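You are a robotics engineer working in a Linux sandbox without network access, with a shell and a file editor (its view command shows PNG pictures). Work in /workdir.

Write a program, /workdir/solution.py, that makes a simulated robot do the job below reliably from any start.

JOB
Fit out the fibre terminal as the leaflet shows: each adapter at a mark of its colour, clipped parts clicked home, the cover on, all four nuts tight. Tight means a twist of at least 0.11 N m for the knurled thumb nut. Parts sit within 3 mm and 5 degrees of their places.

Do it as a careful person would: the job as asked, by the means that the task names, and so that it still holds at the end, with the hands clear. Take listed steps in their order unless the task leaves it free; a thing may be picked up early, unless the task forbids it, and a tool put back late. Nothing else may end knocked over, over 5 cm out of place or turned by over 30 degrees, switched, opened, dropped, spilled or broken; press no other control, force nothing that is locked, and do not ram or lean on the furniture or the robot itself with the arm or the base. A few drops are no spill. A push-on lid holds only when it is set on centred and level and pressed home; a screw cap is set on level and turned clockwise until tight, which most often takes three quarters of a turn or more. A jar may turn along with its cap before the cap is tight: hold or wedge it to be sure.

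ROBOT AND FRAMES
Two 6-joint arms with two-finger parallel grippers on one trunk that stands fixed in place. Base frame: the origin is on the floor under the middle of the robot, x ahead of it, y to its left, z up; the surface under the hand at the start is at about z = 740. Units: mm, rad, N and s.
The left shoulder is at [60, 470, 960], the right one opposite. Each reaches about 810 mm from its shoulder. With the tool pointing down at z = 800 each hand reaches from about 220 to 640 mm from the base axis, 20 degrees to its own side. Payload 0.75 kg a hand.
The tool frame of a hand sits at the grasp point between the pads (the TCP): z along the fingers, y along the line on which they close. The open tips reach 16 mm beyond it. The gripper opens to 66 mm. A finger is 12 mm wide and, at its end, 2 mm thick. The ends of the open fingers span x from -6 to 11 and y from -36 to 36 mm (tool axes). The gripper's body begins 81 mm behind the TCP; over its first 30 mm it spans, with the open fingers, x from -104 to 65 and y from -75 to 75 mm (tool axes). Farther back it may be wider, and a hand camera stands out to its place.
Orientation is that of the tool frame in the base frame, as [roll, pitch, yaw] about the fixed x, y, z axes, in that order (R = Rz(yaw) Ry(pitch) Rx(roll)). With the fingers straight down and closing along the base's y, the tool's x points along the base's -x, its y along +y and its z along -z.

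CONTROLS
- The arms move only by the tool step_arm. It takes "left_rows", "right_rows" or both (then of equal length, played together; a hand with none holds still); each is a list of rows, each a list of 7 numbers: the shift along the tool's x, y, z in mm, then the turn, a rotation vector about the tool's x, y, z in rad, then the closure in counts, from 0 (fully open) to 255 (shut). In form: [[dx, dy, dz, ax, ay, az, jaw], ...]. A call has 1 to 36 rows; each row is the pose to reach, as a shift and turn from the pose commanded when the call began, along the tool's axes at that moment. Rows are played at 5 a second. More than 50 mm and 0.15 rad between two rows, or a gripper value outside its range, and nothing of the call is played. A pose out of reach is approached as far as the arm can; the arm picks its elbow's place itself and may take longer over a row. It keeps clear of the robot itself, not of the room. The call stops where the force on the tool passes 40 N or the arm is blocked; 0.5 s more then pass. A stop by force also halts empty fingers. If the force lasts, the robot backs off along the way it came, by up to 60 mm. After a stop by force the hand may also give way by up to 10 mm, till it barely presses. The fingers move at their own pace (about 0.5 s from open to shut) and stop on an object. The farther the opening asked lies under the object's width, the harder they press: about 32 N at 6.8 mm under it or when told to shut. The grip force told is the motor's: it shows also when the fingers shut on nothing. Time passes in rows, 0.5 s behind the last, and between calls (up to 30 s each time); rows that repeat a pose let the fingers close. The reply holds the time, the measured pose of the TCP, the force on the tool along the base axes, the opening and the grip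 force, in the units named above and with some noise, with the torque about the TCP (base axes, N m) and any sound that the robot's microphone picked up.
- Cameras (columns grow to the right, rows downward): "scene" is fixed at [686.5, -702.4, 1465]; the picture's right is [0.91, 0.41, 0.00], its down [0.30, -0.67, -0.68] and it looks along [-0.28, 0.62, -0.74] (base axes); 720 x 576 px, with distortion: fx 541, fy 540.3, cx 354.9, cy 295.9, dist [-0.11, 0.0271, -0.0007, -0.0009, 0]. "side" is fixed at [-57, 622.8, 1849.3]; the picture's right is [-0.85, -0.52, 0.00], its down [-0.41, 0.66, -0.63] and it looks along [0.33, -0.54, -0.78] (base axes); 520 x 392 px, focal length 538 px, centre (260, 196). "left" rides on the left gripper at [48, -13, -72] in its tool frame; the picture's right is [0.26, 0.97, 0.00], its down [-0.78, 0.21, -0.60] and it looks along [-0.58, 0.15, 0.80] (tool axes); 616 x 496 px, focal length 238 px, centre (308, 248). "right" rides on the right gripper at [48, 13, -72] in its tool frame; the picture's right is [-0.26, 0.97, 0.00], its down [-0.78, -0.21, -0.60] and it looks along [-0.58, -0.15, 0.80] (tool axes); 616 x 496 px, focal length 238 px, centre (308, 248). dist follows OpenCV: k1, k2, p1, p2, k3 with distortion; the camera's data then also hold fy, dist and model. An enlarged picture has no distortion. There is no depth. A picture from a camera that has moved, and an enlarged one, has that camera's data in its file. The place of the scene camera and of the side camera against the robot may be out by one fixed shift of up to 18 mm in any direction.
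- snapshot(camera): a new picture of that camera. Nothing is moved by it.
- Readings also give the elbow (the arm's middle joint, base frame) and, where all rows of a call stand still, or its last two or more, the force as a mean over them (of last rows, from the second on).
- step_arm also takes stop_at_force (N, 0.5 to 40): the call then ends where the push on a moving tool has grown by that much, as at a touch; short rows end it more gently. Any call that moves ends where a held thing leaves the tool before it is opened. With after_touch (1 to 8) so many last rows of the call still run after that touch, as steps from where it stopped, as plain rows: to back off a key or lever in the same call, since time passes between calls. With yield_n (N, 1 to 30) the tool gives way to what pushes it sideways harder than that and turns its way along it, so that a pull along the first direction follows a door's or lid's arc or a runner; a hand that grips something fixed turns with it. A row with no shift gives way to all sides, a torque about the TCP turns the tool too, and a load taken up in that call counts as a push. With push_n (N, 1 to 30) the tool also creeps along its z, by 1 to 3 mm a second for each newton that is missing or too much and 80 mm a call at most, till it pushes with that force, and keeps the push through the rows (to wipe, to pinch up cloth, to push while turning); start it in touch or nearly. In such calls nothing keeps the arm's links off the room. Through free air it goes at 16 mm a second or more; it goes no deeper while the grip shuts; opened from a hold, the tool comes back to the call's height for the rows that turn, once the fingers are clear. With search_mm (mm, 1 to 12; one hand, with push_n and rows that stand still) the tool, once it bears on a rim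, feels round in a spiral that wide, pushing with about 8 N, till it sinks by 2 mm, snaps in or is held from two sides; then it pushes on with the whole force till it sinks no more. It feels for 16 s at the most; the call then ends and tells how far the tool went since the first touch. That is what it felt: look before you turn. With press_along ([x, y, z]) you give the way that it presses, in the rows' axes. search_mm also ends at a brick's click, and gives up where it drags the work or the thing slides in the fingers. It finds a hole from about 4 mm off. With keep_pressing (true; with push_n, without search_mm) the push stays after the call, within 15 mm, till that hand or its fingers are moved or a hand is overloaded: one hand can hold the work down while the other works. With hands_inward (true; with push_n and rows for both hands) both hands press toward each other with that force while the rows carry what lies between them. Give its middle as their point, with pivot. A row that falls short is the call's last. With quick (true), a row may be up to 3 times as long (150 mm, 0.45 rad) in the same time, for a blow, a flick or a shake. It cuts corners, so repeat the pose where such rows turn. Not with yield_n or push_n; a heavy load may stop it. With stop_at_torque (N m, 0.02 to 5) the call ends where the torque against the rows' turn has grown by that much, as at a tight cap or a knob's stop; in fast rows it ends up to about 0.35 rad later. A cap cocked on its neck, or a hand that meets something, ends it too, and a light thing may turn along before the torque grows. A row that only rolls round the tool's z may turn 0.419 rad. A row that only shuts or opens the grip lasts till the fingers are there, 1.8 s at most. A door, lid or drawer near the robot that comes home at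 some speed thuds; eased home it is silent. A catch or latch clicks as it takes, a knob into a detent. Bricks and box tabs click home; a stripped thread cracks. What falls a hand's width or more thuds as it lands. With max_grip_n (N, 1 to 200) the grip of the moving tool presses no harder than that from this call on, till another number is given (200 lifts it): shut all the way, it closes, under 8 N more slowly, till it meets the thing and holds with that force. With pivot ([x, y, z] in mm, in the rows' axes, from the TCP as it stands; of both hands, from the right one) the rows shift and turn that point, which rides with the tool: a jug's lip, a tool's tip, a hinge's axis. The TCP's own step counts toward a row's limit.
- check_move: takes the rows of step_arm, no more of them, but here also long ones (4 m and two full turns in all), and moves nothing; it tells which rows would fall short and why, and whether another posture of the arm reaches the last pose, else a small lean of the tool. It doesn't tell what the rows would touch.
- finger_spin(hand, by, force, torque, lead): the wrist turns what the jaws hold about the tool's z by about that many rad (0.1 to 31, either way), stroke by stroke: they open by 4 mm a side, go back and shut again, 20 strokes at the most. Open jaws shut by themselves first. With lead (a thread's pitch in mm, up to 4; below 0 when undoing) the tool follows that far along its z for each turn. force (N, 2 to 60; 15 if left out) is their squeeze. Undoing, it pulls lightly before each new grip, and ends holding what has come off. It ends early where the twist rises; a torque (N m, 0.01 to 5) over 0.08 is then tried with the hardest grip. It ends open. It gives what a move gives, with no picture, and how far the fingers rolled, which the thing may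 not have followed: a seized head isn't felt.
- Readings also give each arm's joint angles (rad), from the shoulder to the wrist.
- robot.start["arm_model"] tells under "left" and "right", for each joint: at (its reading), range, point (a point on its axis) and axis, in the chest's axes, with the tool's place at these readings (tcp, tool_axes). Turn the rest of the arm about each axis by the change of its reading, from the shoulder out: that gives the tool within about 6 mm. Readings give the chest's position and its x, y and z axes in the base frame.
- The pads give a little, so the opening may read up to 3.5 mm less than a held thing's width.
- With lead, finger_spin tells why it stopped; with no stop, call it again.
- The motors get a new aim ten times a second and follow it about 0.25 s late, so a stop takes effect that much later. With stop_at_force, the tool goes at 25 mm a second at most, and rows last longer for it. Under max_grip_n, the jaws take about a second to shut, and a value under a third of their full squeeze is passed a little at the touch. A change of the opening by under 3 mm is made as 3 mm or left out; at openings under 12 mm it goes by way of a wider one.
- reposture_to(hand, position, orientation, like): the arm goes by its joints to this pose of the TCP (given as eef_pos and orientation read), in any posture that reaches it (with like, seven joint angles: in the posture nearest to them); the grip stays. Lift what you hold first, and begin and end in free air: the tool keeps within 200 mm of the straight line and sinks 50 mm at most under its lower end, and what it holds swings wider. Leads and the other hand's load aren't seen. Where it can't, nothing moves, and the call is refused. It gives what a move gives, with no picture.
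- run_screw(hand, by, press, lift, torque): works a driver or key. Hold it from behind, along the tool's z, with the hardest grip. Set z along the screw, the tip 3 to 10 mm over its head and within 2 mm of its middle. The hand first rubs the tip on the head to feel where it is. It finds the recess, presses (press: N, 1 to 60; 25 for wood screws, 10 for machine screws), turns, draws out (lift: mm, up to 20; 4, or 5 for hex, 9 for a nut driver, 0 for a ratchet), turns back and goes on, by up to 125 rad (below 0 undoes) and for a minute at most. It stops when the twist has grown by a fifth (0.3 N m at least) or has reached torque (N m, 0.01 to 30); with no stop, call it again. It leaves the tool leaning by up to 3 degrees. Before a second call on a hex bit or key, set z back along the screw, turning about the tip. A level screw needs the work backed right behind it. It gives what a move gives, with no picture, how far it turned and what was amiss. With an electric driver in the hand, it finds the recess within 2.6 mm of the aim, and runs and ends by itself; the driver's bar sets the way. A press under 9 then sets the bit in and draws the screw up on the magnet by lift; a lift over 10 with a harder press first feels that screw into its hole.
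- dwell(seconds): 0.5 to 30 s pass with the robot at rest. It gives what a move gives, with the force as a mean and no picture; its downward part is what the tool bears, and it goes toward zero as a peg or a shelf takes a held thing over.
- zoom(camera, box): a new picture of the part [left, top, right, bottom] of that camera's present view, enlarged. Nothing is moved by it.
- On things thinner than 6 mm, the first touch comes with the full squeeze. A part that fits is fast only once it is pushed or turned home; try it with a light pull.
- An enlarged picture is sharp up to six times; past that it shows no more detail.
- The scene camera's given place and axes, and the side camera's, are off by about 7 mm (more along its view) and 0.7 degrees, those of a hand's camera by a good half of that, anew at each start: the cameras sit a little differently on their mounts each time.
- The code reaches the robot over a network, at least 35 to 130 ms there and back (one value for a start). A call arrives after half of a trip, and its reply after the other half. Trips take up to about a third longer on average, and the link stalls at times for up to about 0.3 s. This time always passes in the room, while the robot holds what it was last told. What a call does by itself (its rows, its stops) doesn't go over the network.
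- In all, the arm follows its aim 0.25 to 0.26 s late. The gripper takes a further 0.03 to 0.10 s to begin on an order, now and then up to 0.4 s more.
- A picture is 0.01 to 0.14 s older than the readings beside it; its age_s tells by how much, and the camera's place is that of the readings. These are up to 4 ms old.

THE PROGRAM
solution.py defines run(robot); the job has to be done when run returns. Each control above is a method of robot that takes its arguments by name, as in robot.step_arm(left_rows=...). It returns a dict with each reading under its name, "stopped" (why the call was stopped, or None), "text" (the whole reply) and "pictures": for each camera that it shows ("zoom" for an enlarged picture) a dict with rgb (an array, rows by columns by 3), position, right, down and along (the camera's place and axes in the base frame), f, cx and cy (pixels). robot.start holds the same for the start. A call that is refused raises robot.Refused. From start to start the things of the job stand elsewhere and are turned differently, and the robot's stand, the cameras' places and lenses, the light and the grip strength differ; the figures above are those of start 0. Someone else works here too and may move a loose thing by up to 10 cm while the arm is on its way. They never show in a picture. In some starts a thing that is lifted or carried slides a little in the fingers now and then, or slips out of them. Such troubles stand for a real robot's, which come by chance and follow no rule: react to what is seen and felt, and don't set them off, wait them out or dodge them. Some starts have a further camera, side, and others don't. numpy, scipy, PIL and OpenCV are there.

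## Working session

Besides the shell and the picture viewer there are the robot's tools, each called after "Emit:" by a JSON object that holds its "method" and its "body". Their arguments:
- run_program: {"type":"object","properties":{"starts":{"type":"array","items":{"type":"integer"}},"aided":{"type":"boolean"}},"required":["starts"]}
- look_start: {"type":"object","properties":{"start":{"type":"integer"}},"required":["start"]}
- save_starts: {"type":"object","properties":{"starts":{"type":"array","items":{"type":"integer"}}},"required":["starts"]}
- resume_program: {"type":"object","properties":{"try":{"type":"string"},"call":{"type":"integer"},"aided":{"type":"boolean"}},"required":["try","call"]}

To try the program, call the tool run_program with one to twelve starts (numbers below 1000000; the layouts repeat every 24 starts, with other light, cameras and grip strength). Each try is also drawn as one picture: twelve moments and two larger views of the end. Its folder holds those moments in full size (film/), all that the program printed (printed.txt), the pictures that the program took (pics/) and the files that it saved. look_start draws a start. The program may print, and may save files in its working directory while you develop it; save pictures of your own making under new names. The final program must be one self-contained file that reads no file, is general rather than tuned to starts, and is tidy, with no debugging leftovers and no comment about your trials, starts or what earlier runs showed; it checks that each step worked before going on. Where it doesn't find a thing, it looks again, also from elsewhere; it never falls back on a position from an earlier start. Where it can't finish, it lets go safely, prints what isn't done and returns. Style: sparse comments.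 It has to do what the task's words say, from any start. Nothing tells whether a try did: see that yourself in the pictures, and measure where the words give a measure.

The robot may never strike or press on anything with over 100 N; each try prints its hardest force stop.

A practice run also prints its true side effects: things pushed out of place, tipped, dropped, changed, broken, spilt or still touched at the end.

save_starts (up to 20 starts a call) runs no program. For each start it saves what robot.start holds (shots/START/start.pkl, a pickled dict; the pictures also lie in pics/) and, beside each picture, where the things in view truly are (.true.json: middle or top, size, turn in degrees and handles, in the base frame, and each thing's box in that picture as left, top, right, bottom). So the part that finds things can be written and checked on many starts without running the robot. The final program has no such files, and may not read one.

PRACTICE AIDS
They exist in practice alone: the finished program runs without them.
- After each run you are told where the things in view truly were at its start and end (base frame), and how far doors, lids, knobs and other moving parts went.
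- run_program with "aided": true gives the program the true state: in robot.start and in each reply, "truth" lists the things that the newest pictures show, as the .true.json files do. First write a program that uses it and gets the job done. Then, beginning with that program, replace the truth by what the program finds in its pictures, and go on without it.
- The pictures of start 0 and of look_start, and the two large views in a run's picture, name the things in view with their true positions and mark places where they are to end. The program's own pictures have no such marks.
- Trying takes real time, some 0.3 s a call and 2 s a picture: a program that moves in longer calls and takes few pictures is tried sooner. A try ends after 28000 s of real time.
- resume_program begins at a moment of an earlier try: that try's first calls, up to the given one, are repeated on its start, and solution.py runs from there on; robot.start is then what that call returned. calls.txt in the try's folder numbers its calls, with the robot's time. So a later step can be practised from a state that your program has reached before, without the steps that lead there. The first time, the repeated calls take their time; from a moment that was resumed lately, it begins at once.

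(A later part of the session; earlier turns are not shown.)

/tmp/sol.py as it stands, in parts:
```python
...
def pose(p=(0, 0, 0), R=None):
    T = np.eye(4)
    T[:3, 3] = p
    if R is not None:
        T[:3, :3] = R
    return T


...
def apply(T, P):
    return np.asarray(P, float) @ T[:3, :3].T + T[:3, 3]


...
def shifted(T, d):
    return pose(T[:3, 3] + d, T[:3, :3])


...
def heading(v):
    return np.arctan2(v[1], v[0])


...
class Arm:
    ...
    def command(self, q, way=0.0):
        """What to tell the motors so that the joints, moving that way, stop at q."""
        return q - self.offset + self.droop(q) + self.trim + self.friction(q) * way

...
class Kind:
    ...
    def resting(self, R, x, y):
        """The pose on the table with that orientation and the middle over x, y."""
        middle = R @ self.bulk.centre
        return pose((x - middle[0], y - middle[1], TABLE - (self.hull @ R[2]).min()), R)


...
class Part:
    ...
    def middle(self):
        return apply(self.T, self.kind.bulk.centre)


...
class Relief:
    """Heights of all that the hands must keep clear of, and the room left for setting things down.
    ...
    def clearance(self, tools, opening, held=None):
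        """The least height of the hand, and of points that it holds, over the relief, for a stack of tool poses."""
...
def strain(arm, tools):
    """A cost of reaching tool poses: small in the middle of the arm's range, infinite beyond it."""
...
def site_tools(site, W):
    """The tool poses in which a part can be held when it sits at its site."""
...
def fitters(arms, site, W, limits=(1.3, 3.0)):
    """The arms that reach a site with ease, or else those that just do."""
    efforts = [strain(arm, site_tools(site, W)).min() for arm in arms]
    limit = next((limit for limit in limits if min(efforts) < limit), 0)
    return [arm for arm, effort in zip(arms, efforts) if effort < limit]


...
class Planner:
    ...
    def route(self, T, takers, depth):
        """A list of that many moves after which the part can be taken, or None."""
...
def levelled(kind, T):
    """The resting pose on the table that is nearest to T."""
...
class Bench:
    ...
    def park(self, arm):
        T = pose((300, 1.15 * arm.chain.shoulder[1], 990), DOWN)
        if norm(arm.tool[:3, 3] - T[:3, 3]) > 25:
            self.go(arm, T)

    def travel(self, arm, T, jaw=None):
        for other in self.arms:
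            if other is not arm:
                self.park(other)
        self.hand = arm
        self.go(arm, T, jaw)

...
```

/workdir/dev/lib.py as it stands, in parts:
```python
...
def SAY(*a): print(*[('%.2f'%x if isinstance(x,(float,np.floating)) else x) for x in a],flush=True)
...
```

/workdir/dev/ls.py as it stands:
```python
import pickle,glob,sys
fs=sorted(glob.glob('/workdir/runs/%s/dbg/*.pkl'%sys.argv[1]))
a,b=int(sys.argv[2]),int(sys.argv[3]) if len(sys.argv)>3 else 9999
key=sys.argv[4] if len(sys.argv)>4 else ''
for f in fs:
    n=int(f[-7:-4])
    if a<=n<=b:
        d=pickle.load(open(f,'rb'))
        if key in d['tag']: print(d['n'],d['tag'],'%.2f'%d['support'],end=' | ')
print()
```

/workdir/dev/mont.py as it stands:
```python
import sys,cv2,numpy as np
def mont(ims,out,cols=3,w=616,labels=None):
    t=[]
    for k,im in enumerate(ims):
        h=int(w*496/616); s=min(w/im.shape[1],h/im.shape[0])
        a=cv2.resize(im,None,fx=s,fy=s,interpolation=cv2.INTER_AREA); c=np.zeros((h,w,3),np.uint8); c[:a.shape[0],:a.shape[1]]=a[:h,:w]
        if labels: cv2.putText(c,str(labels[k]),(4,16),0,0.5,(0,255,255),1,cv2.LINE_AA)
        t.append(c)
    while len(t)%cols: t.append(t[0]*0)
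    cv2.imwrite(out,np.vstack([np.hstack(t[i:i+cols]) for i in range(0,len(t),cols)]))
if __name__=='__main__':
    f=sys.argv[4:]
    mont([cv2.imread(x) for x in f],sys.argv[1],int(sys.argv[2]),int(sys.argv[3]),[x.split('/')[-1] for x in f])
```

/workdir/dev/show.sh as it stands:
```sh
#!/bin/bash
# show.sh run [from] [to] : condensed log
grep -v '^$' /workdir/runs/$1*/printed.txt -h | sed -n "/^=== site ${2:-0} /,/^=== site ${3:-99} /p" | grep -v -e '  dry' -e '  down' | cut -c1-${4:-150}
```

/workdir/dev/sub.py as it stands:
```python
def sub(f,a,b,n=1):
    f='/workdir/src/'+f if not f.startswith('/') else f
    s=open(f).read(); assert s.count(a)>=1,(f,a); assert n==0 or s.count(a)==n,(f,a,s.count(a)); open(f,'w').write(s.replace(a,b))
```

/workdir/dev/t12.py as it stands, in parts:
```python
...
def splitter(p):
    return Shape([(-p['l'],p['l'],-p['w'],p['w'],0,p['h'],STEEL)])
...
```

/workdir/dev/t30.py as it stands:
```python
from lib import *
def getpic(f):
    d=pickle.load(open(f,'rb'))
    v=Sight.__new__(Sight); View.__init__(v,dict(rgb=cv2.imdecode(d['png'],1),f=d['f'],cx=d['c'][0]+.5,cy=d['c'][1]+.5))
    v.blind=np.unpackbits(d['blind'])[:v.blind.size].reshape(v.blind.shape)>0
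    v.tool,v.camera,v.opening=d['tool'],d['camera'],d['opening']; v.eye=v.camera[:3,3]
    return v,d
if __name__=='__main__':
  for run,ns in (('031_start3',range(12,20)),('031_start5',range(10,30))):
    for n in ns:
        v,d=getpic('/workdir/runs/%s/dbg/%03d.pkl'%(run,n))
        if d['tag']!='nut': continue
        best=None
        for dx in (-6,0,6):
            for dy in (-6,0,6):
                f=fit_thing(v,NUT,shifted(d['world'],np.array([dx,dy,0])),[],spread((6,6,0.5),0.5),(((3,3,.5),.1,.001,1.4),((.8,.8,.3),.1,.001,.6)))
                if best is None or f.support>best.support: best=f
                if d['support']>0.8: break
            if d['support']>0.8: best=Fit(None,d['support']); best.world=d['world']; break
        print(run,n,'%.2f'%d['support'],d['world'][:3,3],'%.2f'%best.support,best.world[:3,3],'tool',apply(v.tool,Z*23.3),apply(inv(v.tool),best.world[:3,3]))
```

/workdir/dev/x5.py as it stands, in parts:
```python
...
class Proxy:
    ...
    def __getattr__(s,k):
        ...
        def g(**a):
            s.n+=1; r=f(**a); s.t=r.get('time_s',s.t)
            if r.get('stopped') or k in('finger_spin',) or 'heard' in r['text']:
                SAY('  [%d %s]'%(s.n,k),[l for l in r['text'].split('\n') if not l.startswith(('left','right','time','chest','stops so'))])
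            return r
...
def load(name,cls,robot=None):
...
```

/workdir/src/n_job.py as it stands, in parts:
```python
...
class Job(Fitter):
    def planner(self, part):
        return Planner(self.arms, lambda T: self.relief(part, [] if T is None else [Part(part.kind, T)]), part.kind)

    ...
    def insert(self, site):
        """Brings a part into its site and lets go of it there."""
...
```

View /tmp/m.png

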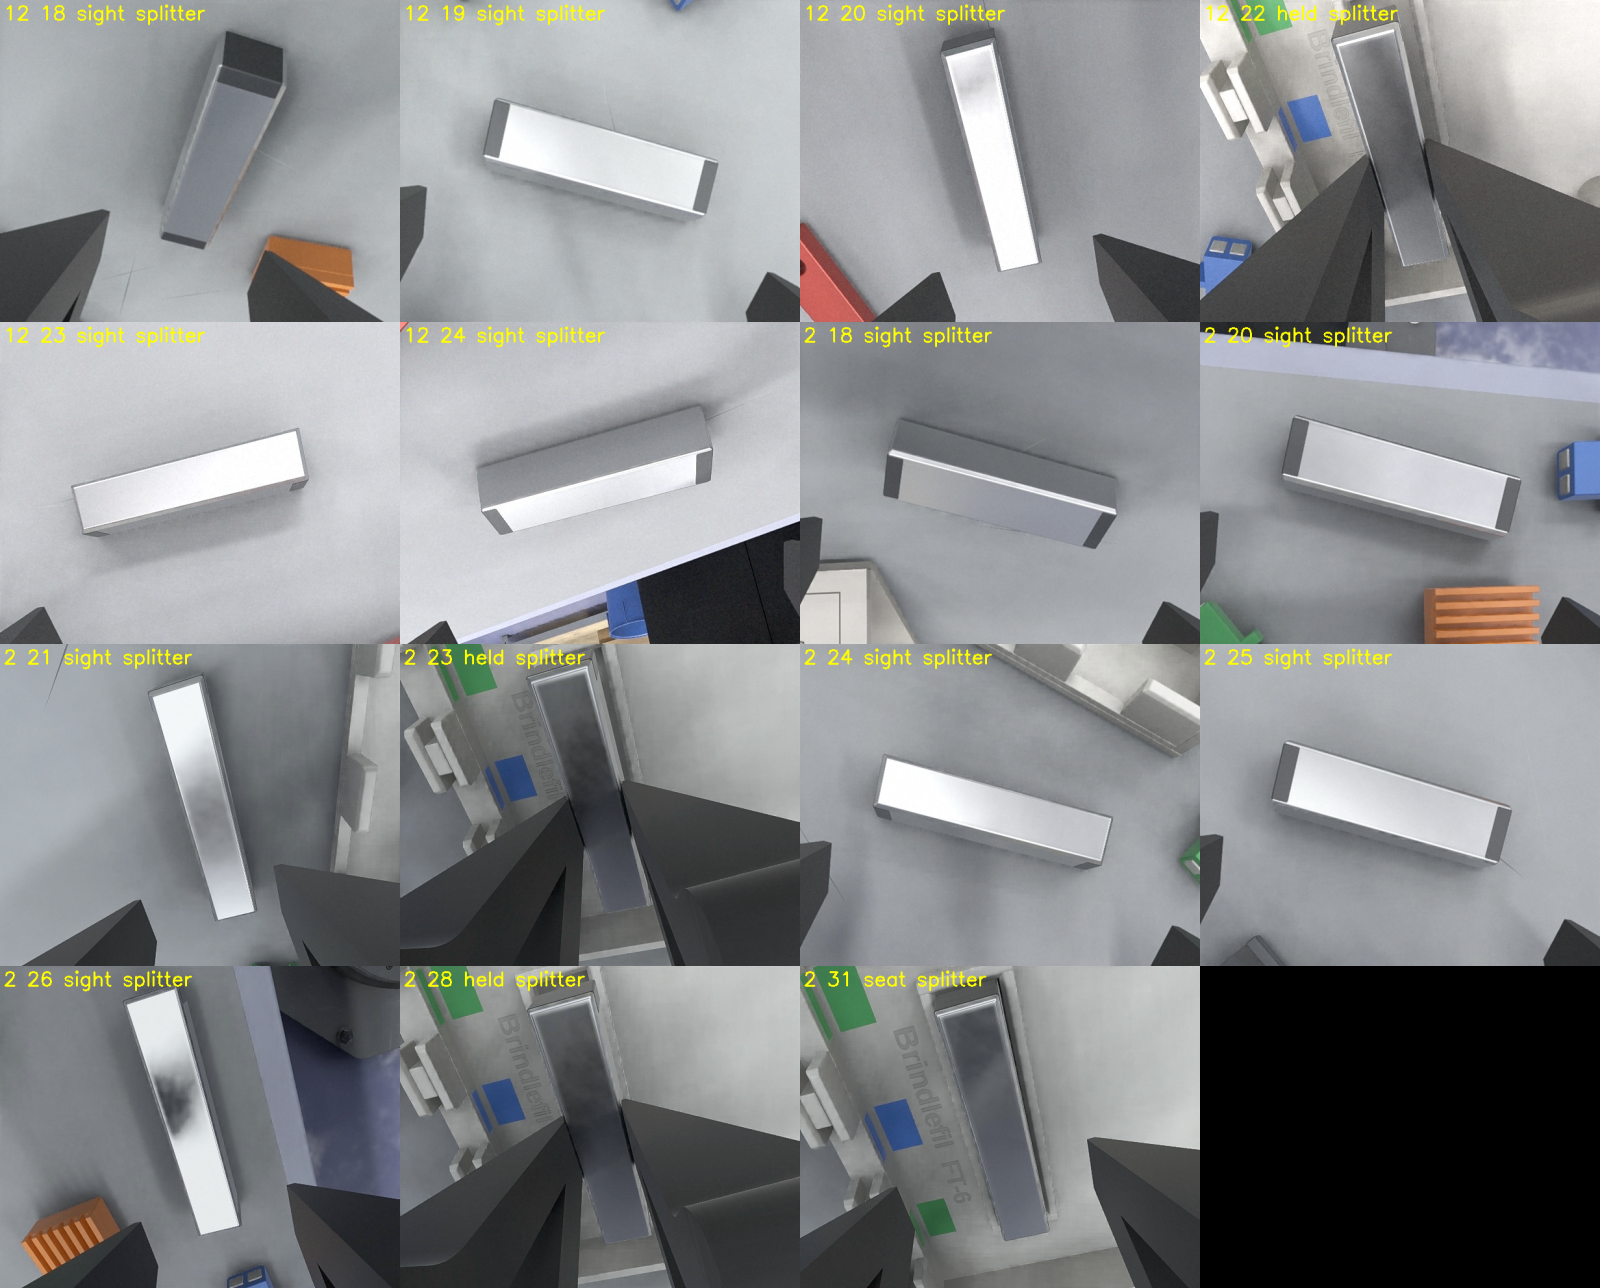

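```bash
cd /workdir/dev; cat > t33.py <<'E'
from x5 import *
from t30 import getpic
b=load('/workdir/runs/032_start12/s02.pkl',Job)
v,d=getpic('/workdir/runs/032_start12/dbg/024.pkl')
part=[p for p in b.loose if p.kind is splitter][0]
part.T=levelled(splitter,d['world'])
print(part.T)
for flip in (0,1):
    T=part.T if not flip else splitter.resting(part.T[:3,:3]@rot(X*PI),*part.middle[:2])
    site=b.sites[2]; takers=fitters(b.arms,site,b.W)
    r=b.planner(part).route(T,takers,1)
    if r:
        m=r[0]; print(m.arm.name,np.degrees(m.grip.tilt),m.T[:2,3],m.arm.chain.ik(m.grip.tools),m.arm.chain.ik(m.release),m.arm.offset)
        for h in (0,30,60): print(m.arm.chain.ik(shifted(m.grip.tools,Z*h)),m.arm.chain.ik(shifted(m.release,Z*h)))
s=pickle.load(open(glob.glob('/workdir/shots/*/start.pkl')[0],'rb'))
print(s['arm_model']['right']['range'], b.arms[0].chain.sign)
E
python3 t33.py; grep -rh "short\|would meet" ../runs/0[0-2]*/printed.txt | cut -c1-330 | sort | uniq | head -8
```

```text
[[  0.32  -0.     0.95 326.25]
 [  0.95   0.    -0.32 -24.6 ]
 [ -0.     1.     0.   746.  ]
 [  0.     0.     0.     1.  ]]
right -38.0 [284. -28.] [ 0.79  1.09  0.93  0.59  1.47 -2.19] [0.88 1.08 0.95 0.52 1.54 0.81] [-0.03  0.    0.    0.03  0.04 -0.06]
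[ 0.79  1.09  0.93  0.59  1.47 -2.19] [0.88 1.08 0.95 0.52 1.54 0.81]
[ 0.79  1.03  0.94  0.59  1.51 -2.16] [0.88 1.02 0.96 0.52 1.58 0.84]
[ 0.79  0.98  0.94  0.59  1.55 -2.13] [0.88 0.97 0.96 0.52 1.63 0.86]
left -38.0 [320. -40.] [-1.25  0.82  1.49  0.98  0.63 -1.69] [-0.86  1.06  1.01 -0.73  1.18 -1.26] [ 0.   -0.    0.   -0.03 -0.02  0.02]
[-1.25  0.82  1.49  0.98  0.63 -1.69] [-0.86  1.06  1.01 -0.73  1.18 -1.26]
[-1.25  0.76  1.5   0.92  0.67 -1.61] [-0.86  0.99  1.02 -0.72  1.22 -1.29]
[-1.25  0.69  1.5   0.86  0.71 -1.54] [-0.86  0.94  1.02 -0.7   1.26 -1.33]
[[-3.05433, 3.05433], [-1.81514, 1.22173], [0.0, 0.0], [0.03491, 3.10669], [-3.05433, 3.05433], [-1.8326, 2.19911], [-3.05433, 3.05433]] [1. 1. 1. 1. 1. 1.]
   keys ['stopped', 'text', 'time_s', 'right hand out of reach, approached as far as the arm can', "right joints allow a turn about the tool's z of", 'stops so far', 'pictures'] None ['time_s: 50.5', 'right hand out of reach, approached as far as the arm can: row 15 (row 15: the arm is stretched; short by 6.0 mm and 0.0 rad)', "
0.1788172721862793 {'stopped': None, 'text': "right hand would fall short: row 1 (row 1: the arm would meet the robot's body; short by 53.0 mm and 0.0 rad; no clear posture reaches the last pose from here)", 'right hand would fall short': "row 1 (row 1: the arm would meet the robot's body; short by 53.0 mm and 0.0 rad; no clear 
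0.18120360374450684 {'stopped': None, 'text': 'right hand would fall short: row 1 (row 1: joint 2 at its end (1 is at the shoulder); short by 181.0 mm and 0.0 rad; no clear posture reaches the last pose from here)', 'right hand would fall short': 'row 1 (row 1: joint 2 at its end (1 is at the shoulder); short by 181.0 mm and 0.0
```

```bash
cd /workdir/dev; python3 - <<'E'
from sub import sub
sub('../dev/x5.py',"or 'heard' in r['text']:","or 'heard' in r['text'] or 'short' in r['text'] or 'would meet' in r['text']:")
E
cat sub.py; cat > x10.py <<'E'
from x5 import *
from t30 import getpic
def run(robot):
  try:
    b=load('/workdir/runs/032_start12/s02.pkl',Job,robot)
    for a in b.arms: a.aim_known=False; a.jaw=0
    v,d=getpic('/workdir/runs/032_start12/dbg/024.pkl')
    part=[p for p in b.loose if p.kind is splitter][0]
    part.T=levelled(splitter,d['world'])
    site=b.sites[2]; takers=fitters(b.arms,site,b.W)
    pl=b.planner(part)
    moves=[m for m in pl.moves(part.T,takers,True) if m.arm.name=='right' and m.grip.tilt<0][:4]
    for m in moves:
        arm=m.arm
        SAY(np.degrees(m.grip.tilt),m.T[:2,3],arm.chain.ik(m.grip.tools),arm.chain.ik(m.release))
        for T in (m.grip.tools,m.release):
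            try: b.travel(arm,shifted(T,Z*25),jaw=56)
            except Trouble as e: SAY(e,arm.q,arm.text)
  except Exception: traceback.print_exc(file=sys.stdout)
E
cd ..; cat > solution.py <<'E'
import sys
sys.path.insert(0,'/workdir/dev')
from x10 import run
E
```

```text
def sub(f,a,b,n=1):
    f='/workdir/src/'+f if not f.startswith('/') else f
    s=open(f).read(); assert s.count(a)>=1,(f,a); assert n==0 or s.count(a)==n,(f,a,s.count(a)); open(f,'w').write(s.replace(a,b))
```

Emit:
{"method": "run_program", "body": {"starts": [12]}}

```text
start 12: the program ran to its end; ended at 42 s after 15 calls; force stops 0; side effects: none; picture: runs/033_start12/film.png
truly, at the start (base frame, mm): terminal shell middle [456.0, -166.0, 764.0], turned -91.0 degrees; cable clamp middle [393.0, 12.0, 744.0], turned 97.0 degrees; splice deck middle [464.0, 124.0, 745.0], turned 121.0 degrees; clear terminal cover middle [545.0, -408.0, 757.0], turned -2.0 degrees; blue adapter middle [289.0, -88.0, 745.0], turned -72.0 degrees; blue adapter middle [273.0, -194.0, 745.0], turned -93.0 degrees; green adapter middle [348.0, -105.0, 745.0], turned 72.0 degrees; green adapter middle [385.0, -332.0, 745.0], turned 37.0 degrees; blue adapter middle [304.0, -248.0, 745.0], turned 139.0 degrees; green adapter middle [289.0, -141.0, 745.0], turned 9.0 degrees; cable grommet middle [583.0, -295.0, 746.0], turned 135.0 degrees; cable grommet middle [379.0, -428.0, 746.0], turned -147.0 degrees; fibre spool middle [373.0, 176.0, 748.0], turned 153.0 degrees; fibre spool middle [303.0, 119.0, 748.0], turned -174.0 degrees; splitter module middle [482.0, 4.0, 746.0], turned -67.0 degrees; knurled thumb nut middle [632.0, -146.0, 747.0], turned -92.0 degrees
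truly, at the end (base frame, mm): terminal shell middle [456.0, -166.0, 764.0], turned -91.0 degrees; cable clamp middle [393.0, 12.0, 744.0], turned 97.0 degrees; splice deck middle [464.0, 124.0, 745.0], turned 121.0 degrees; clear terminal cover middle [545.0, -408.0, 757.0], turned -2.0 degrees; blue adapter middle [347.0, -55.0, 745.0], turned -85.0 degrees; blue adapter middle [273.0, -194.0, 745.0], turned -93.0 degrees; green adapter middle [348.0, -105.0, 745.0], turned 72.0 degrees; green adapter middle [385.0, -332.0, 745.0], turned 37.0 degrees; blue adapter middle [304.0, -248.0, 745.0], turned 139.0 degrees; green adapter middle [289.0, -141.0, 745.0], turned 9.0 degrees; cable grommet middle [583.0, -295.0, 746.0], turned 135.0 degrees; cable grommet middle [379.0, -428.0, 746.0], turned -147.0 degrees; fibre spool middle [373.0, 176.0, 748.0], turned 153.0 degrees; fibre spool middle [303.0, 119.0, 748.0], turned -174.0 degrees; splitter module middle [482.0, 4.0, 746.0], turned -67.0 degrees; knurled thumb nut middle [632.0, -146.0, 747.0], turned -92.0 degrees
-38.00 [284. -28.] [ 0.79  1.09  0.93  0.59  1.47 -2.19] [0.88 1.08 0.95 0.52 1.54 0.81]
-38.00 [308. -40.] [ 0.79  1.09  0.93  0.59  1.47 -2.19] [ 1.25  1.16  0.8  -0.47  1.66 -0.76]
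```

```bash
cd /workdir/dev; cat > x10.py <<'E'
from x5 import *
def run(robot):
  try:
    b=load('/workdir/runs/032_start12/s02.pkl',Job,robot)
    rng=np.random.default_rng(1)
    rel=Relief(b.ground,b.usable,[])
    for a in b.arms: a.aim_known=False; a.jaw=0
    for a in b.arms: b.park(a)
    for arm in b.arms:
        n=bad=0
        while n<250:
            R=rot(Z*rng.uniform(-PI,PI))@DOWN@rot(Y*rad(rng.choice([38,-38,-46,-41,30,-49,0])))
            T=pose(np.r_[rng.uniform(230,640),rng.uniform(-450,300),745]-R@(Z*13),R)
            if not strain(arm,T)<4 or rel.clearance(T[None],50)[0]<0.3: continue
            n+=1
            qa=arm.chain.ik(shifted(T,Z*55)); qb=arm.chain.ik(T)
            qa[2]=max(qa[2],min(qb[2],0.55))
            path=[arm.q+(qa-arm.q)*s for s in np.linspace(0,1,9)[1:]]+[qb]
            o=arm.chain.fk(arm.aim)
            rows=[gap(o,arm.chain.fk(arm.command(q,np.sign(qb-qa)))).tolist()+[0] for q in path]
            try: t=robot.check_move(**{arm.name+'_rows':rows})['text']
            except robot.Refused as e: t='short REF '+str(e)
            if 'short' in t or 'meet' in t:
                bad+=1; SAY(arm.name,T[:2,3].round(),'%.1f'%strain(arm,T),qb,qa[3:],t[t.find(':')+2:][:120])
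        SAY(bad,n)
  except Exception: traceback.print_exc(file=sys.stdout)
E
```

```text
(no output)
```

Emit:
{"method": "run_program", "body": {"starts": [12]}}

```text
start 12: the program ran to its end; ended at 55 s after 505 calls; force stops 0; side effects: none; picture: runs/034_start12/film.png
truly, at the start (base frame, mm): terminal shell middle [456.0, -166.0, 764.0], turned -91.0 degrees; cable clamp middle [393.0, 12.0, 744.0], turned 97.0 degrees; splice deck middle [464.0, 124.0, 745.0], turned 121.0 degrees; clear terminal cover middle [545.0, -408.0, 757.0], turned -2.0 degrees; blue adapter middle [289.0, -88.0, 745.0], turned -72.0 degrees; blue adapter middle [273.0, -194.0, 745.0], turned -93.0 degrees; green adapter middle [348.0, -105.0, 745.0], turned 72.0 degrees; green adapter middle [385.0, -332.0, 745.0], turned 37.0 degrees; blue adapter middle [304.0, -248.0, 745.0], turned 139.0 degrees; green adapter middle [289.0, -141.0, 745.0], turned 9.0 degrees; cable grommet middle [583.0, -295.0, 746.0], turned 135.0 degrees; cable grommet middle [379.0, -428.0, 746.0], turned -147.0 degrees; fibre spool middle [373.0, 176.0, 748.0], turned 153.0 degrees; fibre spool middle [303.0, 119.0, 748.0], turned -174.0 degrees; splitter module middle [482.0, 4.0, 746.0], turned -67.0 degrees; knurled thumb nut middle [632.0, -146.0, 747.0], turned -92.0 degrees
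truly, at the end (base frame, mm): terminal shell middle [456.0, -166.0, 764.0], turned -91.0 degrees; cable clamp middle [393.0, 12.0, 744.0], turned 97.0 degrees; splice deck middle [464.0, 124.0, 745.0], turned 121.0 degrees; clear terminal cover middle [545.0, -408.0, 757.0], turned -2.0 degrees; blue adapter middle [289.0, -88.0, 745.0], turned -72.0 degrees; blue adapter middle [273.0, -194.0, 745.0], turned -93.0 degrees; green adapter middle [348.0, -105.0, 745.0], turned 72.0 degrees; green adapter middle [385.0, -332.0, 745.0], turned 37.0 degrees; blue adapter middle [304.0, -248.0, 745.0], turned 139.0 degrees; green adapter middle [289.0, -141.0, 745.0], turned 9.0 degrees; cable grommet middle [583.0, -295.0, 746.0], turned 135.0 degrees; cable grommet middle [379.0, -428.0, 746.0], turned -147.0 degrees; fibre spool middle [373.0, 176.0, 748.0], turned 153.0 degrees; fibre spool middle [303.0, 119.0, 748.0], turned -174.0 degrees; splitter module middle [482.0, 4.0, 746.0], turned -67.0 degrees; knurled thumb nut middle [632.0, -146.0, 747.0], turned -92.0 degrees
2.58] row 8, 9 (row 8: joint 6 at its end (1 is at the shoulder); short by 9.0 mm and 0.611 rad; another posture of the arm re
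left [473.  93.] 0.9 [-0.82  0.77  1.56  0.62  0.42  2.13] [0.5  0.51 2.26] row 8, 9 (row 8: joint 6 at its end (1 is at the shoulder); short by 10.0 mm and 0.559 rad; another posture of the arm r
left [436. -73.] 0.3 [-1.01  1.06  0.94  0.23  0.64  2.72] [0.2  0.74 2.75] row 7, 8, 9 (row 7: the arm is stretched; short by 75.0 mm and 3.84 rad; another posture of the arm reaches the last pos
left [ 347. -147.] 0.4 [-1.24  1.15  0.81  0.58  0.69  2.18] [0.53 0.76 2.25] row 7 (row 7: the arm is stretched; short by 105.0 mm and 4.643 rad; another posture of the arm reaches the last pose)
left [629. 137.] 0.2 [-0.59  1.08  0.91  0.32  0.7   2.53] [0.29 0.79 2.57] row 8, 9 (row 8: joint 2 at its end (1 is at the shoulder); short by 70.0 mm and 4.677 rad; another posture of the arm r
left [424.  33.] 0.0 [-1.01  0.84  1.41  0.67  0.64  1.81] [0.59 0.73 1.91] row 8, 9 (row 8: joint 6 at its end (1 is at the shoulder); short by 17.0 mm and 0.908 rad; another posture of the arm r
left [ 393. -120.] 0.5 [-1.12  1.08  0.95  0.45  0.51  2.46] [0.39 0.6  2.53] row 7, 8, 9 (row 7: joint 2 at its end (1 is at the shoulder); short by 91.0 mm and 4.276 rad; another posture of the ar
left [570.  39.] 0.4 [-0.74  1.09  0.88  0.2   0.67  2.77] [0.18 0.77 2.8 ] row 7, 8, 9 (row 7: the arm is stretched; short by 68.0 mm and 4.119 rad; another posture of the arm reaches the last po
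left [539. 164.] 0.3 [-0.57  1.03  0.91  0.    1.21  2.66] [0.   1.32 2.66] row 8, 9 (row 8: joint 6 at its end (1 is at the shoulder); short by 8.0 mm and 0.559 rad; another posture of the arm re
left [485. 149.] 0.4 [-0.65  0.89  1.19  0.    1.06  2.9 ] [0.   1.18 2.9 ] row 8, 9 (row 8: joint 6 at its end (1 is at the shoulder); short by 6.0 mm and 0.332 rad; another posture of the arm re
left [491. 124.] 0.2 [-0.68  0.96  1.04  0.    1.14  2.6 ] [0.   1.25 2.6 ] row 8, 9 (row 8: joint 6 at its end (1 is at the shoulder); short by 10.0 mm and 0.611 rad; another posture of the arm r
left [448.  11.] 0.0 [-1.01  0.97  1.13  0.6   0.83  1.79] [0.55 0.91 1.86] row 8, 9 (row 8: joint 6 at its end (1 is at the shoulder); short by 20.0 mm and 1.065 rad; another posture of the arm r
left [412. 131.] 0.9 [-0.97  0.67  1.87  1.3   0.53  1.1 ] [1.1  0.58 1.33] row 8, 9 (row 8: joint 6 at its end (1 is at the shoulder); short by 18.0 mm and 1.047 rad; another posture of the arm r
19 250
```

```bash
cd /workdir; grep -v "another posture" runs/034_start12/printed.txt | cut -c1-220 | head -20; grep -c . runs/034_start12/printed.txt; grep right runs/034_start12/printed.txt | cut -c1-150 | head -20
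```

```text
right [235. -61.] 0.0 [1.15 0.99 1.09 0.03 1.58 0.06] [0.03 1.68 0.06] row 9 (row 9: the arm would meet the robot's body; short by 28.0 mm and 0.0 rad; no clear posture reaches the last pose 
14 250
19 250
35
right [ 298. -242.] 0.5 [ 0.76  0.4   2.19  0.    0.55 -2.79] [ 0.    0.73 -2.79] row 8, 9 (row 8: joint 6 at its end (1 is at the shoulder); short by
right [613. -89.] 1.3 [ 0.63  1.04  1.05 -0.23  0.41 -2.82] [-0.19  0.5  -2.86] row 7, 8, 9 (row 7: joint 2 at its end (1 is at the shoulder); short b
right [235. -61.] 0.0 [1.15 0.99 1.09 0.03 1.58 0.06] [0.03 1.68 0.06] row 9 (row 9: the arm would meet the robot's body; short by 28.0 mm and 0.0 rad
right [ 492. -276.] 0.3 [ 0.42  0.71  1.54  0.    0.88 -2.79] [ 0.    1.01 -2.79] row 8, 9 (row 8: joint 6 at its end (1 is at the shoulder); short by
right [ 362. -279.] 0.3 [ 0.56  0.45  2.08  0.    0.61 -2.68] [ 0.    0.77 -2.68] row 8, 9 (row 8: joint 6 at its end (1 is at the shoulder); short by
right [499.  40.] 0.5 [ 0.9   1.11  0.83 -0.19  0.7  -2.79] [-0.17  0.79 -2.81] row 7, 8, 9 (row 7: the arm is stretched; short by 78.0 mm and 4.189 r
right [357. 117.] 0.2 [ 1.18  1.09  0.89 -0.38  0.74 -2.39] [-0.35  0.83 -2.43] row 7, 8, 9 (row 7: the arm is stretched; short by 88.0 mm and 4.136 r
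right [432.  61.] 0.7 [ 1.13  1.17  0.77 -0.71  0.97 -1.73] [-0.68  1.03 -1.8 ] row 8 (row 8: joint 2 at its end (1 is at the shoulder); short by 107.
right [512. -98.] 0.8 [ 0.69  1.12  0.72  0.    1.3  -2.73] [ 0.    1.41 -2.73] row 8, 9 (row 8: joint 6 at its end (1 is at the shoulder); short by 9
right [418.   4.] 1.3 [ 0.96  0.83  1.41 -0.28  0.39 -2.69] [-0.23  0.5  -2.75] row 7, 8, 9 (row 7: joint 6 at its end (1 is at the shoulder); short b
right [367. 107.] 0.1 [ 1.15  1.06  0.94 -0.36  0.7  -2.44] [-0.33  0.79 -2.49] row 7, 8, 9 (row 7: the arm is stretched; short by 83.0 mm and 3.875 r
right [353. -46.] 0.0 [ 1.14  0.75  1.6  -0.77  0.69 -1.46] [-0.68  0.78 -1.58] row 8, 9 (row 8: joint 6 at its end (1 is at the shoulder); short by 2
right [611. -89.] 0.6 [ 0.67  1.06  1.01 -0.49  0.49 -2.4 ] [-0.42  0.57 -2.48] row 8 (row 8: joint 2 at its end (1 is at the shoulder); short by 78.0
right [419.  79.] 0.0 [ 1.11  1.06  1.01 -0.69  0.64 -2.01] [-0.62  0.71 -2.1 ] row 8 (row 8: joint 2 at its end (1 is at the shoulder); short by 102.
```

```bash
cd /workdir; for r in 024_start3 028_start3 032_start2 032_start3; do echo == $r; grep -B7 -A4 "left the tool" runs/$r/printed.txt | grep -v '  dry\|  down' | cut -c1-220; done; sed -n '950,960p' runs/032_start2/calls.txt; grep -h "held " runs/03*/printed.txt runs/02[89]*/printed.txt | awk '$3>$2+0.07' | cut -c1-140
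```

```text
== 024_start3
=== site 11 clamp call 162 t 0
carry clamp 1 33.00 [392. -64.]
pick clamp left miss [ 0.97 -0.38 -1.62] z -2.20 change [-0.27  0.85  0.  ]
  opening 13.20 13.70
  [172 step_arm] stopped in row 5 (left hand): the held thing left the tool; the commanded pose is now the measured one ['stopped in row 5 (left hand): the held thing left the tool; the commanded pose is now the measured
trouble the arm was stopped on its way
Traceback (most recent call last):
  File "/workdir/dev/x6.py", line 30, in steps
    try: b.install(site); break
== 028_start3
turn 40.26
  shell 0.81 [ 0.28  0.39  0.31  0.17 -0.24 -0.21]
stroke 0.38 True [-2.07  3.22  0.01] lag 23.0 F [6.1 5.  6.8] T [-0.08  0.11  0.42] 11.60
turn 40.64
stroke 0.39 True [-0.87  3.27 -0.04] lag 10.8 F [4.  3.2 2.5] T [0.01 0.11 0.14] 5.30
turn 41.03
  shell 0.80 [ 1.86 -0.87 -0.17 -0.07  0.15  0.18]
  [334 step_arm] stopped in row 3 (right hand): the held thing left the tool; the commanded pose is now the measured one ['stopped in row 3 (right hand): the held thing left the tool; the commanded pose is now the measur
stroke 0.08 False [-0.69  0.92 -0.19] lag 0.0 F [ 5.7  4.3 -0.2] T [-0.02  0.14 -0.07] 0.00
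turn 41.11
  shell 0.79 [ 2.04 -1.06 -0.    0.04  0.02  0.19]
F 6 0.014 lag 6.2 [-0.01  0.09  0.1 ] 0.00
--
stroke 0.38 True [-3.24  1.36 -0.06] lag 16.1 F [0.8 0.  7.6] T [-0.18  0.01  0.43] 16.50
turn 40.69
stroke 0.39 True [-2.16  3.46 -0.26] lag 12.5 F [4.2 4.4 5.7] T [-0.1   0.03  0.28] 12.50
turn 41.07
  shell 0.84 [-0.26  0.37  0.02 -0.57  0.08 -0.07]
stroke 0.39 True [-0.15  4.49  0.42] lag 11.0 F [5.3 4.1 3.8] T [0.04 0.13 0.1 ] 5.90
turn 41.46
  [524 step_arm] stopped in row 5 (right hand): the held thing left the tool; the commanded pose is now the measured one ['stopped in row 5 (right hand): the held thing left the tool; the commanded pose is now the measur
stroke 0.16 False [-1.89 -0.05 -0.63] lag 0.0 F [0.7 0.8 1.2] T [0.06 0.   0.05] 0.00
turn 41.63
  shell 0.80 [ 2.25 -1.76 -0.23  0.07  0.06 -0.1 ]
F 6 0.010 lag 9.6 [-0.05  0.04  0.09] 0.00
== 032_start2
  let go 53.10 66.00 [1.88 1.88 1.88 2.59 2.59]
pick deck right miss [2.64 1.09 2.07] z 2.14 change [ 1.25 -0.7  -0.  ]
  opening 53.10 53.80
  [958 step_arm] ['stopped in row 14 (right hand): the held thing left the tool; the commanded pose is now the measured one']
Trying again: the arm was stopped on its way
  at call 958
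  let go 53.10 66.00 [40.26 40.26 40.26 40.27 42.72]
found deck 0.77 [413.42 -78.54 745.23] [-0.  0. -1.]
== 032_start3
pick holder right miss [ 0.44  0.26 -0.39] z -0.01 change [-1.41  0.2  -0.  ]
  opening 21.10 22.00
  [886 step_arm] ['stopped in row 13 (right hand): the held thing left the tool; the commanded pose is now the measured one']
Trying again: the arm was stopped on its way
  at call 886
  let go 21.10 46.90 [40.88 40.84 40.84 40.84 43.15]
found holder 0.93 [355.25 -93.71 747.35] [-0. -0. -1.]
950 1806.9 s step_arm
951 1813.2 s step_arm
952 1813.2 s zoom
953 1815.5 s step_arm
954 1817.7 s step_arm
955 1819.5 s step_arm
956 1820.9 s step_arm
957 1822.3 s step_arm
958 1826.2 s step_arm
959 1827.1 s reposture_to
960 1828.7 s step_arm
  held 0.87 0.96 [ 0.36 -0.13 -1.75 -0.53 -1.89 -0.3 ] [ 1.2  -0.39 -3.59 -0.37 -1.95 -0.22]
  held 0.56 0.83 [ 1.17 -0.4  -0.08  0.28 -0.26  0.49] [ 0.24 -0.6  -0.42  0.6  16.83  0.75]
  held 0.67 0.75 [-1.74 -0.77 -0.15 -0.7   1.12 -0.87] [-1.9  -1.23 -6.41 -1.88  8.46 -1.61]
  [958 step_arm] ['stopped in row 14 (right hand): the held thing left the tool; the commanded pose is now the measured one']
  held 0.43 0.92 [ 0.07 -0.84  0.09 -0.15 -1.09 -0.47] [-0.31  0.04 -5.92  0.43  0.81 -0.2 ]
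  [886 step_arm] ['stopped in row 13 (right hand): the held thing left the tool; the commanded pose is now the measured one']
  [334 step_arm] stopped in row 3 (right hand): the held thing left the tool; the commanded pose is now the measured one ['stopped in row 3 
  [524 step_arm] stopped in row 5 (right hand): the held thing left the tool; the commanded pose is now the measured one ['stopped in row 5 
  held 0.79 0.90 [ 1.12  0.99 -0.17  1.11 -0.47 -0.03] [-5.45  3.62 -4.73  8.51 12.4   1.55]
```

```bash
cd /workdir; dev/show.sh 032_start10 8 9 130 | grep -v 'let go\|opening' | awk '/^   F/{printf "%s:%s ",$2,$0~/snap/?"SNAP":substr($0,index($0,"]")-5,5); f=1; next} {if(f)print ""; f=0; print}' | head -70; python3 dev/ls.py 032_start10 0 200 green
```

```text
=== site 8 green adapter call 411 t 834.60 real 719.96 cpu 99.05 rss 267
carry green adapter 1 0.00 [260. -28.]
pick green adapter left miss [ 0.24 -1.21  0.49] z -1.02 change [-2.76  2.45  0.  ]
Trying again: the green adapter lies a little differently
  at call 428
pick green adapter right miss [ 0.28 -1.4   0.89] z -0.93 change [-0.27  0.05 -0.  ]
  shell 0.78 738 [ 0.   -0.32  0.46  0.16  0.1   0.16]
  held 0.89 0.87 [ 0.95 -0.47 -0.37  0.32 -1.76 -0.38] [ 1.21 -0.51 -0.68  0.58 -2.4  -0.32]
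  tap [ 0.52 -0.29  7.4 ] entry 10.70 [-4.3 -2.8  8.1] []
4: 7.29 
   rock [0.8  0.28 7.13] [-1.9 -0.4 10.9] []
8: 7.2  12: 7.12 
   rock [0.87 0.58 6.77] [-3.6 -2.2 18.9] []
16: 6.75 20: 6.68 24: 6.3  
  shell 0.77 736 [-0.22  0.39  0.02 -0.1   0.06 -0.07]
  held 0.90 0.95 [ 0.41 -0.12 -0.14  0.03  1.97  0.24] [ 0.39 -0.12 -0.23 -0.01  2.67  0.25]
  tap [ 0.71 -0.82  6.54] entry 10.70 [-3.  -2.6  5.3] []
4: 6.43 
   rock [ 0.92 -0.03  6.58] [-6.3 -6.4 17.4] []
8: 6.51 12: 6.41 
   rock [0.95 0.19 6.18] [-4.8 -2.7 20.3] []
16: 6.19 20: 6.11 24: 6.08 
Trying again: the green adapter does not click, so it is upside down
  at call 469
carry green adapter 2 -38.00 [ 271.73 -119.01]
pick green adapter right miss [ 0.58 -1.26 -0.83] z -0.86 change [-0.25  1.02 -0.  ]
carry green adapter 1 30.00 [ 500. -268.]
pick green adapter right miss [ 0.18 -1.48  1.48] z -0.95 change [ 2.08  0.   -3.02]
pick green adapter right miss [1.94 0.68 0.38] z -1.92 change [-2.9   1.93  0.  ]
  shell 0.79 736 [-0.17  0.18  0.01  0.14  0.   -0.  ]
  held 0.92 0.92 [-0.01  0.41 -1.12 -0.34 -2.41 -0.09] [-0.45  0.54 -1.95 -0.57 -3.19  0.01]
  tap [-0.98 -0.49  7.41] entry 10.70 [-4.5 -3.8  9.7] []
4: 7.32 
   rock [-1.4   0.1   6.27] [-5.9 -6.7 16.4] []
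8: 6.29 12: 6.06 
   rock [-3.34 -2.59 -3.54] [ 0.1 -1.6  0.8] []
16:-4.42 16:-4.52 20:-4.54 24:-5.34 24:-6.41 24:10.16 24:10.22 
Trying again: the green adapter does not click, so it is upside down
  at call 531
carry green adapter 2 30.00 [ 501.44 -272.79]
pick green adapter right miss [-0.45  0.5   0.3 ] z -0.53 change [0.13 1.46 0.  ]
carry green adapter 1 30.00 [ 500. -220.]
pick green adapter right miss [-0.23  0.57  2.07] z -1.05 change [ 1.18 -0.   -0.78]
pick green adapter right miss [-1.26 -0.17  0.72] z -1.34 change [ 3.1  -2.29  0.  ]
  shell 0.78 743 [ 1.04 -1.35  0.16 -0.11  0.02 -0.16]
  held 0.94 0.91 [ 0.53 -0.28 -0.63 -0.07 -1.73 -0.12] [ 1.16 -0.48 -1.58  0.09 -2.4   0.02]
  tap [ 1.05 -0.24  8.15] entry 10.70 [-4.6 -2.1 11. ] []
4: 8.02 
   rock [2.55 2.17 7.9 ] [-3.6 -2.7 17.2] []
8: 7.79 12: 7.82 
   rock [2.65 2.36 7.8 ] [-2.  -1.9 22.7] []
16: 7.58 20: 7.42 24: 6.31 24: 3.55 24: 3.48 
  shell 0.80 728 [-0.12  0.3   0.09 -0.03 -0.02 -0.04]
  held 0.56 0.83 [ 1.17 -0.4  -0.08  0.28 -0.26  0.49] [ 0.24 -0.6  -0.42  0.6  16.83  0.75]
Trying again: the green adapter has shifted in the fingers
  at call 589
pick green adapter right miss [-0.02  0.18  0.61] z -1.15 change [-3.31 -0.23 -0.  ]
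  shell 0.80 735 [ 0.07  0.04 -0.07  0.12  0.05  0.08]
  held 0.94 0.92 [ 1.62 -0.29 -0.92 -0.2  -1.94  0.04] [ 2.35 -0.49 -2.02 -0.   -2.67  0.19]
  tap [-1.31  0.14  6.5 ] entry 10.70 [-0.9 -3.4  5.7] []
4: 3.58 4: 2.49 
  [611 step_arm] ['heard: snap']
4:SNAP 
  shell 0.79 849 [-0.13  0.13  0.21 -0.25  0.08 -0.15]
  shell 0.79 842 [ 0.04  0.05 -0.04 -0.03  0.03 -0.  ]
  seat 0.88 [ 0.61  0.13 -0.6  -0.24 -0.05 -0.  ]
=== site 9 grommet call 616 t 1240.20 real 1088.61 cpu 113.53 rss 267
41 sight green adapter 0.96 | 43 held green adapter 0.89 | 46 seat green adapter 0.91 | 47 sight green adapter 0.96 | 49 held green adapter 0.92 | 52 seat green adapter 0.91 | 60 sight green adapter 0.79 | 61 sight green adapter 0.93 | 62 sight green adapter 0.93 | 64 held green adapter 0.89 | 66 held green adapter 0.90 | 67 sight green adapter 0.94 | 68 sight green adapter 0.91 | 69 sight green adapter 0.90 | 71 held green adapter 0.92 | 72 sight green adapter 0.79 | 73 sight green adapter 0.85 | 74 sight green adapter 0.90 | 76 held green adapter 0.94 | 78 held green adapter 0.83 | 79 sight green adapter 0.94 | 81 held green adapter 0.94 | 84 seat green adapter 0.88 | 
```

```bash
cd /workdir; cat > dev/st.py <<'E'
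import re,glob,sys
# per insertion attempt: kind, arm, held tilt, tap heights, press sequence
pat=sys.argv[1]; want=sys.argv[2] if len(sys.argv)>2 else ''
num=lambda s:[float(x) for x in re.findall(r'-?\d+\.?\d*',s)]
for f in sorted(glob.glob('/workdir/runs/%s/printed.txt'%pat)):
    cur=None; out=[]
    for l in open(f):
        if l.startswith('=== site'): p=l.split(); site=p[2]; kind=l.split(' call')[0].split(' ',3)[3]
        elif l.startswith('pick'): arm='R' if ' right ' in l else 'L'
        elif l.startswith('  held'):
            v=num(l); cur=[f.split('/')[3][:3]+'_'+f.split('/')[3][9:],site,arm,'dx%.1f dz%.1f t%.1f'%(v[2],v[4],v[6])]; 
            if want in kind: out.append(cur)
        elif cur is None: continue
        elif l.startswith('  tap2'): cur.append('%.1f'%num(l[6:])[2])
        elif l.startswith('  tap'): v=num(l); cur.append('tap(%.1f,%.1f)%.1f'%tuple(v[:3])+('S' if 'snap' in l else ''))
        elif l.startswith('   F'): v=num(l); cur.append('%d:%.1f'%(v[0],v[3])+('S' if 'snap' in l else ''))
        elif l.startswith('   rock'): v=num(l); cur.append('r%.1f'%v[2]+('S' if 'snap' in l else ''))
    for c in out: print(' '.join(c))
E
python3 dev/st.py '03[0-2]*' adapter | cut -c1-150
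```

```text
030_3 3 R dx2.5 dz-0.5 t-1.1 tap(-1.3,-0.8)7.0 4:4.5 4:2.7 4:2.3 r-1.4S 8:-2.2
030_3 4 R dx1.4 dz-0.5 t-0.9 tap(-1.2,-1.1)7.6 4:5.1 4:3.6 4:3.1 r-1.6S 8:-1.9
030_3 5 R dx2.6 dz-1.0 t-1.1 tap(-1.2,-1.4)7.1 4:4.8 4:3.5 4:3.1 r-1.5S 8:-2.0
030_3 6 R dx1.4 dz-0.6 t-1.5 tap(0.8,1.0)7.1 4:4.3 4:2.6 4:2.1 r-2.5S 8:-2.8
030_3 7 R dx0.9 dz-0.8 t1.0 tap(-0.2,0.1)6.5 4:4.2 4:2.9 4:2.0 4:1.7 8:-1.6S
030_3 8 R dx0.4 dz-1.8 t-1.9 tap(0.8,1.0)7.4 4:4.4 4:2.5 4:1.7 8:-2.0S
030_4 3 R dx1.0 dz-0.5 t-1.0 tap(0.7,-3.0)8.8 8.7
030_4 3 R dx0.2 dz-0.3 t-0.2 tap(-0.6,0.7)6.6 4:4.5 4:2.8 4:2.0 r-2.3S 8:-2.4
030_4 4 R dx-0.5 dz-0.8 t1.0 tap(-0.3,-0.2)6.5 4:3.2 4:2.1 4:-0.9S
030_4 5 R dx1.0 dz-1.2 t-1.1 tap(0.5,-2.1)8.9 8.8
030_4 5 R dx0.3 dz-0.5 t-0.1 tap(-0.2,-0.3)6.3 4:2.9 4:-1.6S
030_4 6 R dx1.3 dz-0.0 t-1.9 tap(-1.4,-0.1)7.1 4:4.0 4:2.5 4:2.1 r-2.4S 8:-2.7
030_4 7 R dx1.5 dz-0.3 t-1.9 tap(-0.8,1.2)7.4 4:3.9 4:2.2 4:1.4 8:-2.6S
030_4 8 R dx-0.1 dz-0.3 t-1.2 tap(-1.2,-0.4)7.6 4:5.0 4:3.4 4:2.8 r-1.4S 8:-1.6
032_10 3 R dx1.3 dz-0.7 t-1.3 tap(-0.9,-0.3)7.0 4:4.5 4:3.1 4:2.3 4:2.2 r-2.2S 8:-2.6
032_10 4 R dx0.5 dz-0.8 t-1.4 tap(-0.6,-0.4)6.9 4:4.8 4:3.6 4:3.2 r-0.1S 8:-1.5
032_10 5 R dx2.2 dz-0.1 t-1.2 tap(-1.7,-1.6)7.2 4:4.1 4:2.5 4:2.1 r-2.9S 8:-3.3
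032_10 6 R dx2.3 dz0.2 t-1.3 tap(-0.5,0.6)6.1 4:3.7 4:3.3 r1.4 8:0.9 12:-2.2S
032_10 7 R dx2.0 dz-1.1 t-2.0 tap(-1.6,0.6)6.8 4:4.0 4:2.5 4:2.2 r-2.6S 8:-2.9
032_10 8 R dx0.9 dz-0.4 t-1.8 tap(0.5,-0.3)7.4 4:7.3 r7.1 8:7.2 12:7.1 r6.8 16:6.8 20:6.7 24:6.3
032_10 8 R dx0.4 dz-0.1 t2.0 tap(0.7,-0.8)6.5 4:6.4 r6.6 8:6.5 12:6.4 r6.2 16:6.2 20:6.1 24:6.1
032_10 8 R dx-0.0 dz-1.1 t-2.4 tap(-1.0,-0.5)7.4 4:7.3 r6.3 8:6.3 12:6.1 r-3.5 16:-4.4 16:-4.5 20:-4.5 24:-5.3 24:-6.4 24:-10.2 24:-10.2
032_10 8 R dx0.5 dz-0.6 t-1.7 tap(1.1,-0.2)8.2 4:8.0 r7.9 8:7.8 12:7.8 r7.8 16:7.6 20:7.4 24:6.3 24:3.5 24:3.5
032_10 8 R dx1.2 dz-0.1 t-0.3
032_10 8 R dx1.6 dz-0.9 t-1.9 tap(-1.3,0.1)6.5 4:3.6 4:2.5 4:-1.1S
032_2 3 R dx-0.5 dz-0.7 t-0.7 tap(-0.2,0.0)6.5 4:4.6 4:3.5 4:3.1 r-0.6S 8:-1.8
032_2 4 R dx0.6 dz-0.0 t-0.8 tap(0.1,-0.1)6.6 4:4.8 4:3.4 4:2.9 r-0.4S 8:-1.8
032_2 5 R dx-1.1 dz0.2 t0.5 tap(-0.4,-0.5)6.7 4:4.3 4:3.0 4:2.7 r0.6 8:-2.3S
032_2 6 R dx-0.3 dz-1.5 t1.9 tap(-0.3,0.9)8.1 4:5.9 4:4.5 4:4.4 r0.9S 8:-0.5
032_2 7 R dx0.8 dz-0.3 t-1.4 tap(0.0,2.2)8.5 8.5
032_2 7 R dx0.1 dz-0.0 t-0.4 tap(-1.1,0.4)6.4 4:4.9 4:4.5 r2.1 8:-1.6S
032_2 8 R dx0.5 dz-0.2 t-1.7 tap(-0.0,0.5)7.2 4:4.2 4:2.9 4:2.4 r-2.0S 8:-2.4
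032_3 3 R dx3.0 dz-0.9 t-1.2 tap(-1.1,-0.1)7.0 4:4.8 4:3.4 4:3.0 r1.9 8:-1.4S
032_3 4 R dx1.2 dz-0.7 t-0.9 tap(-1.3,-1.9)7.5 4:4.8 4:3.5 4:3.1 r-1.6S 8:-1.9
032_3 5 R dx0.7 dz-0.8 t-0.8 tap(-1.1,-0.6)6.8 4:4.5 4:3.2 4:2.6 r-1.9S 8:-2.3
032_3 6 R dx2.6 dz-0.6 t-1.7 tap(0.1,1.0)6.6 4:3.6 4:2.4 4:1.9 8:-1.7S
032_3 7 R dx-0.2 dz-1.2 t1.4 tap(0.2,0.3)7.1 4:4.6 4:2.8 4:2.1 r-1.6S 8:-1.9
032_3 8 R dx1.7 dz-0.7 t-1.5 tap(0.2,0.3)6.8 4:4.3 4:2.8 4:2.0 r-2.2S 8:-2.5
```

```bash
cd /workdir/dev; python3 mont.py /tmp/m.png 3 520 ../runs/032_start10/dbg/0{63,64,66,80,81,84}.jpg; python3 - <<'E'
from x5 import *
b=load('/workdir/runs/032_start10/s08.pkl',Job)
print(b.W[:3,3],np.degrees(heading(b.W[:,0])))
for p in b.loose: print(p.kind.name,apply(inv(b.W),p.middle))
for a in b.arms: print(np.degrees(a.offset), a.chain.ik(site_tools(b.sites[8],b.W)))
E
```

```text
[ 387.75 -163.21  740.3 ] -89.12309220223055
nut [-83.67 201.21   6.31]
nut [-135.45  138.91    5.84]
nut [-49.64 141.01   6.45]
grommet [308.05 -94.45   7.18]
holder [-158.48  201.5     6.26]
nut [ 92.58 154.16   7.48]
cover [197.57 -16.96  17.77]
clamp [-322.15 -103.94    1.08]
grommet [138.31 167.01   6.4 ]
holder [-203.45   61.57    5.71]
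green adapter [-262.69 -128.63    2.64]
deck [-403.56   89.44    2.22]
[-0.01 -0.    0.12 -0.67  0.6  -1.  ] [[ 0.71  0.41  2.1   0.    0.63  2.27]
 [ 0.73  0.42  2.08  0.    0.64 -0.86]]
[ 2.9  -0.25 -0.11 -7.25  1.79  1.96] [[-1.21  1.36  0.2   0.    1.58  0.34]
 [-1.21  1.36  0.2   0.    1.58 -2.8 ]]
```

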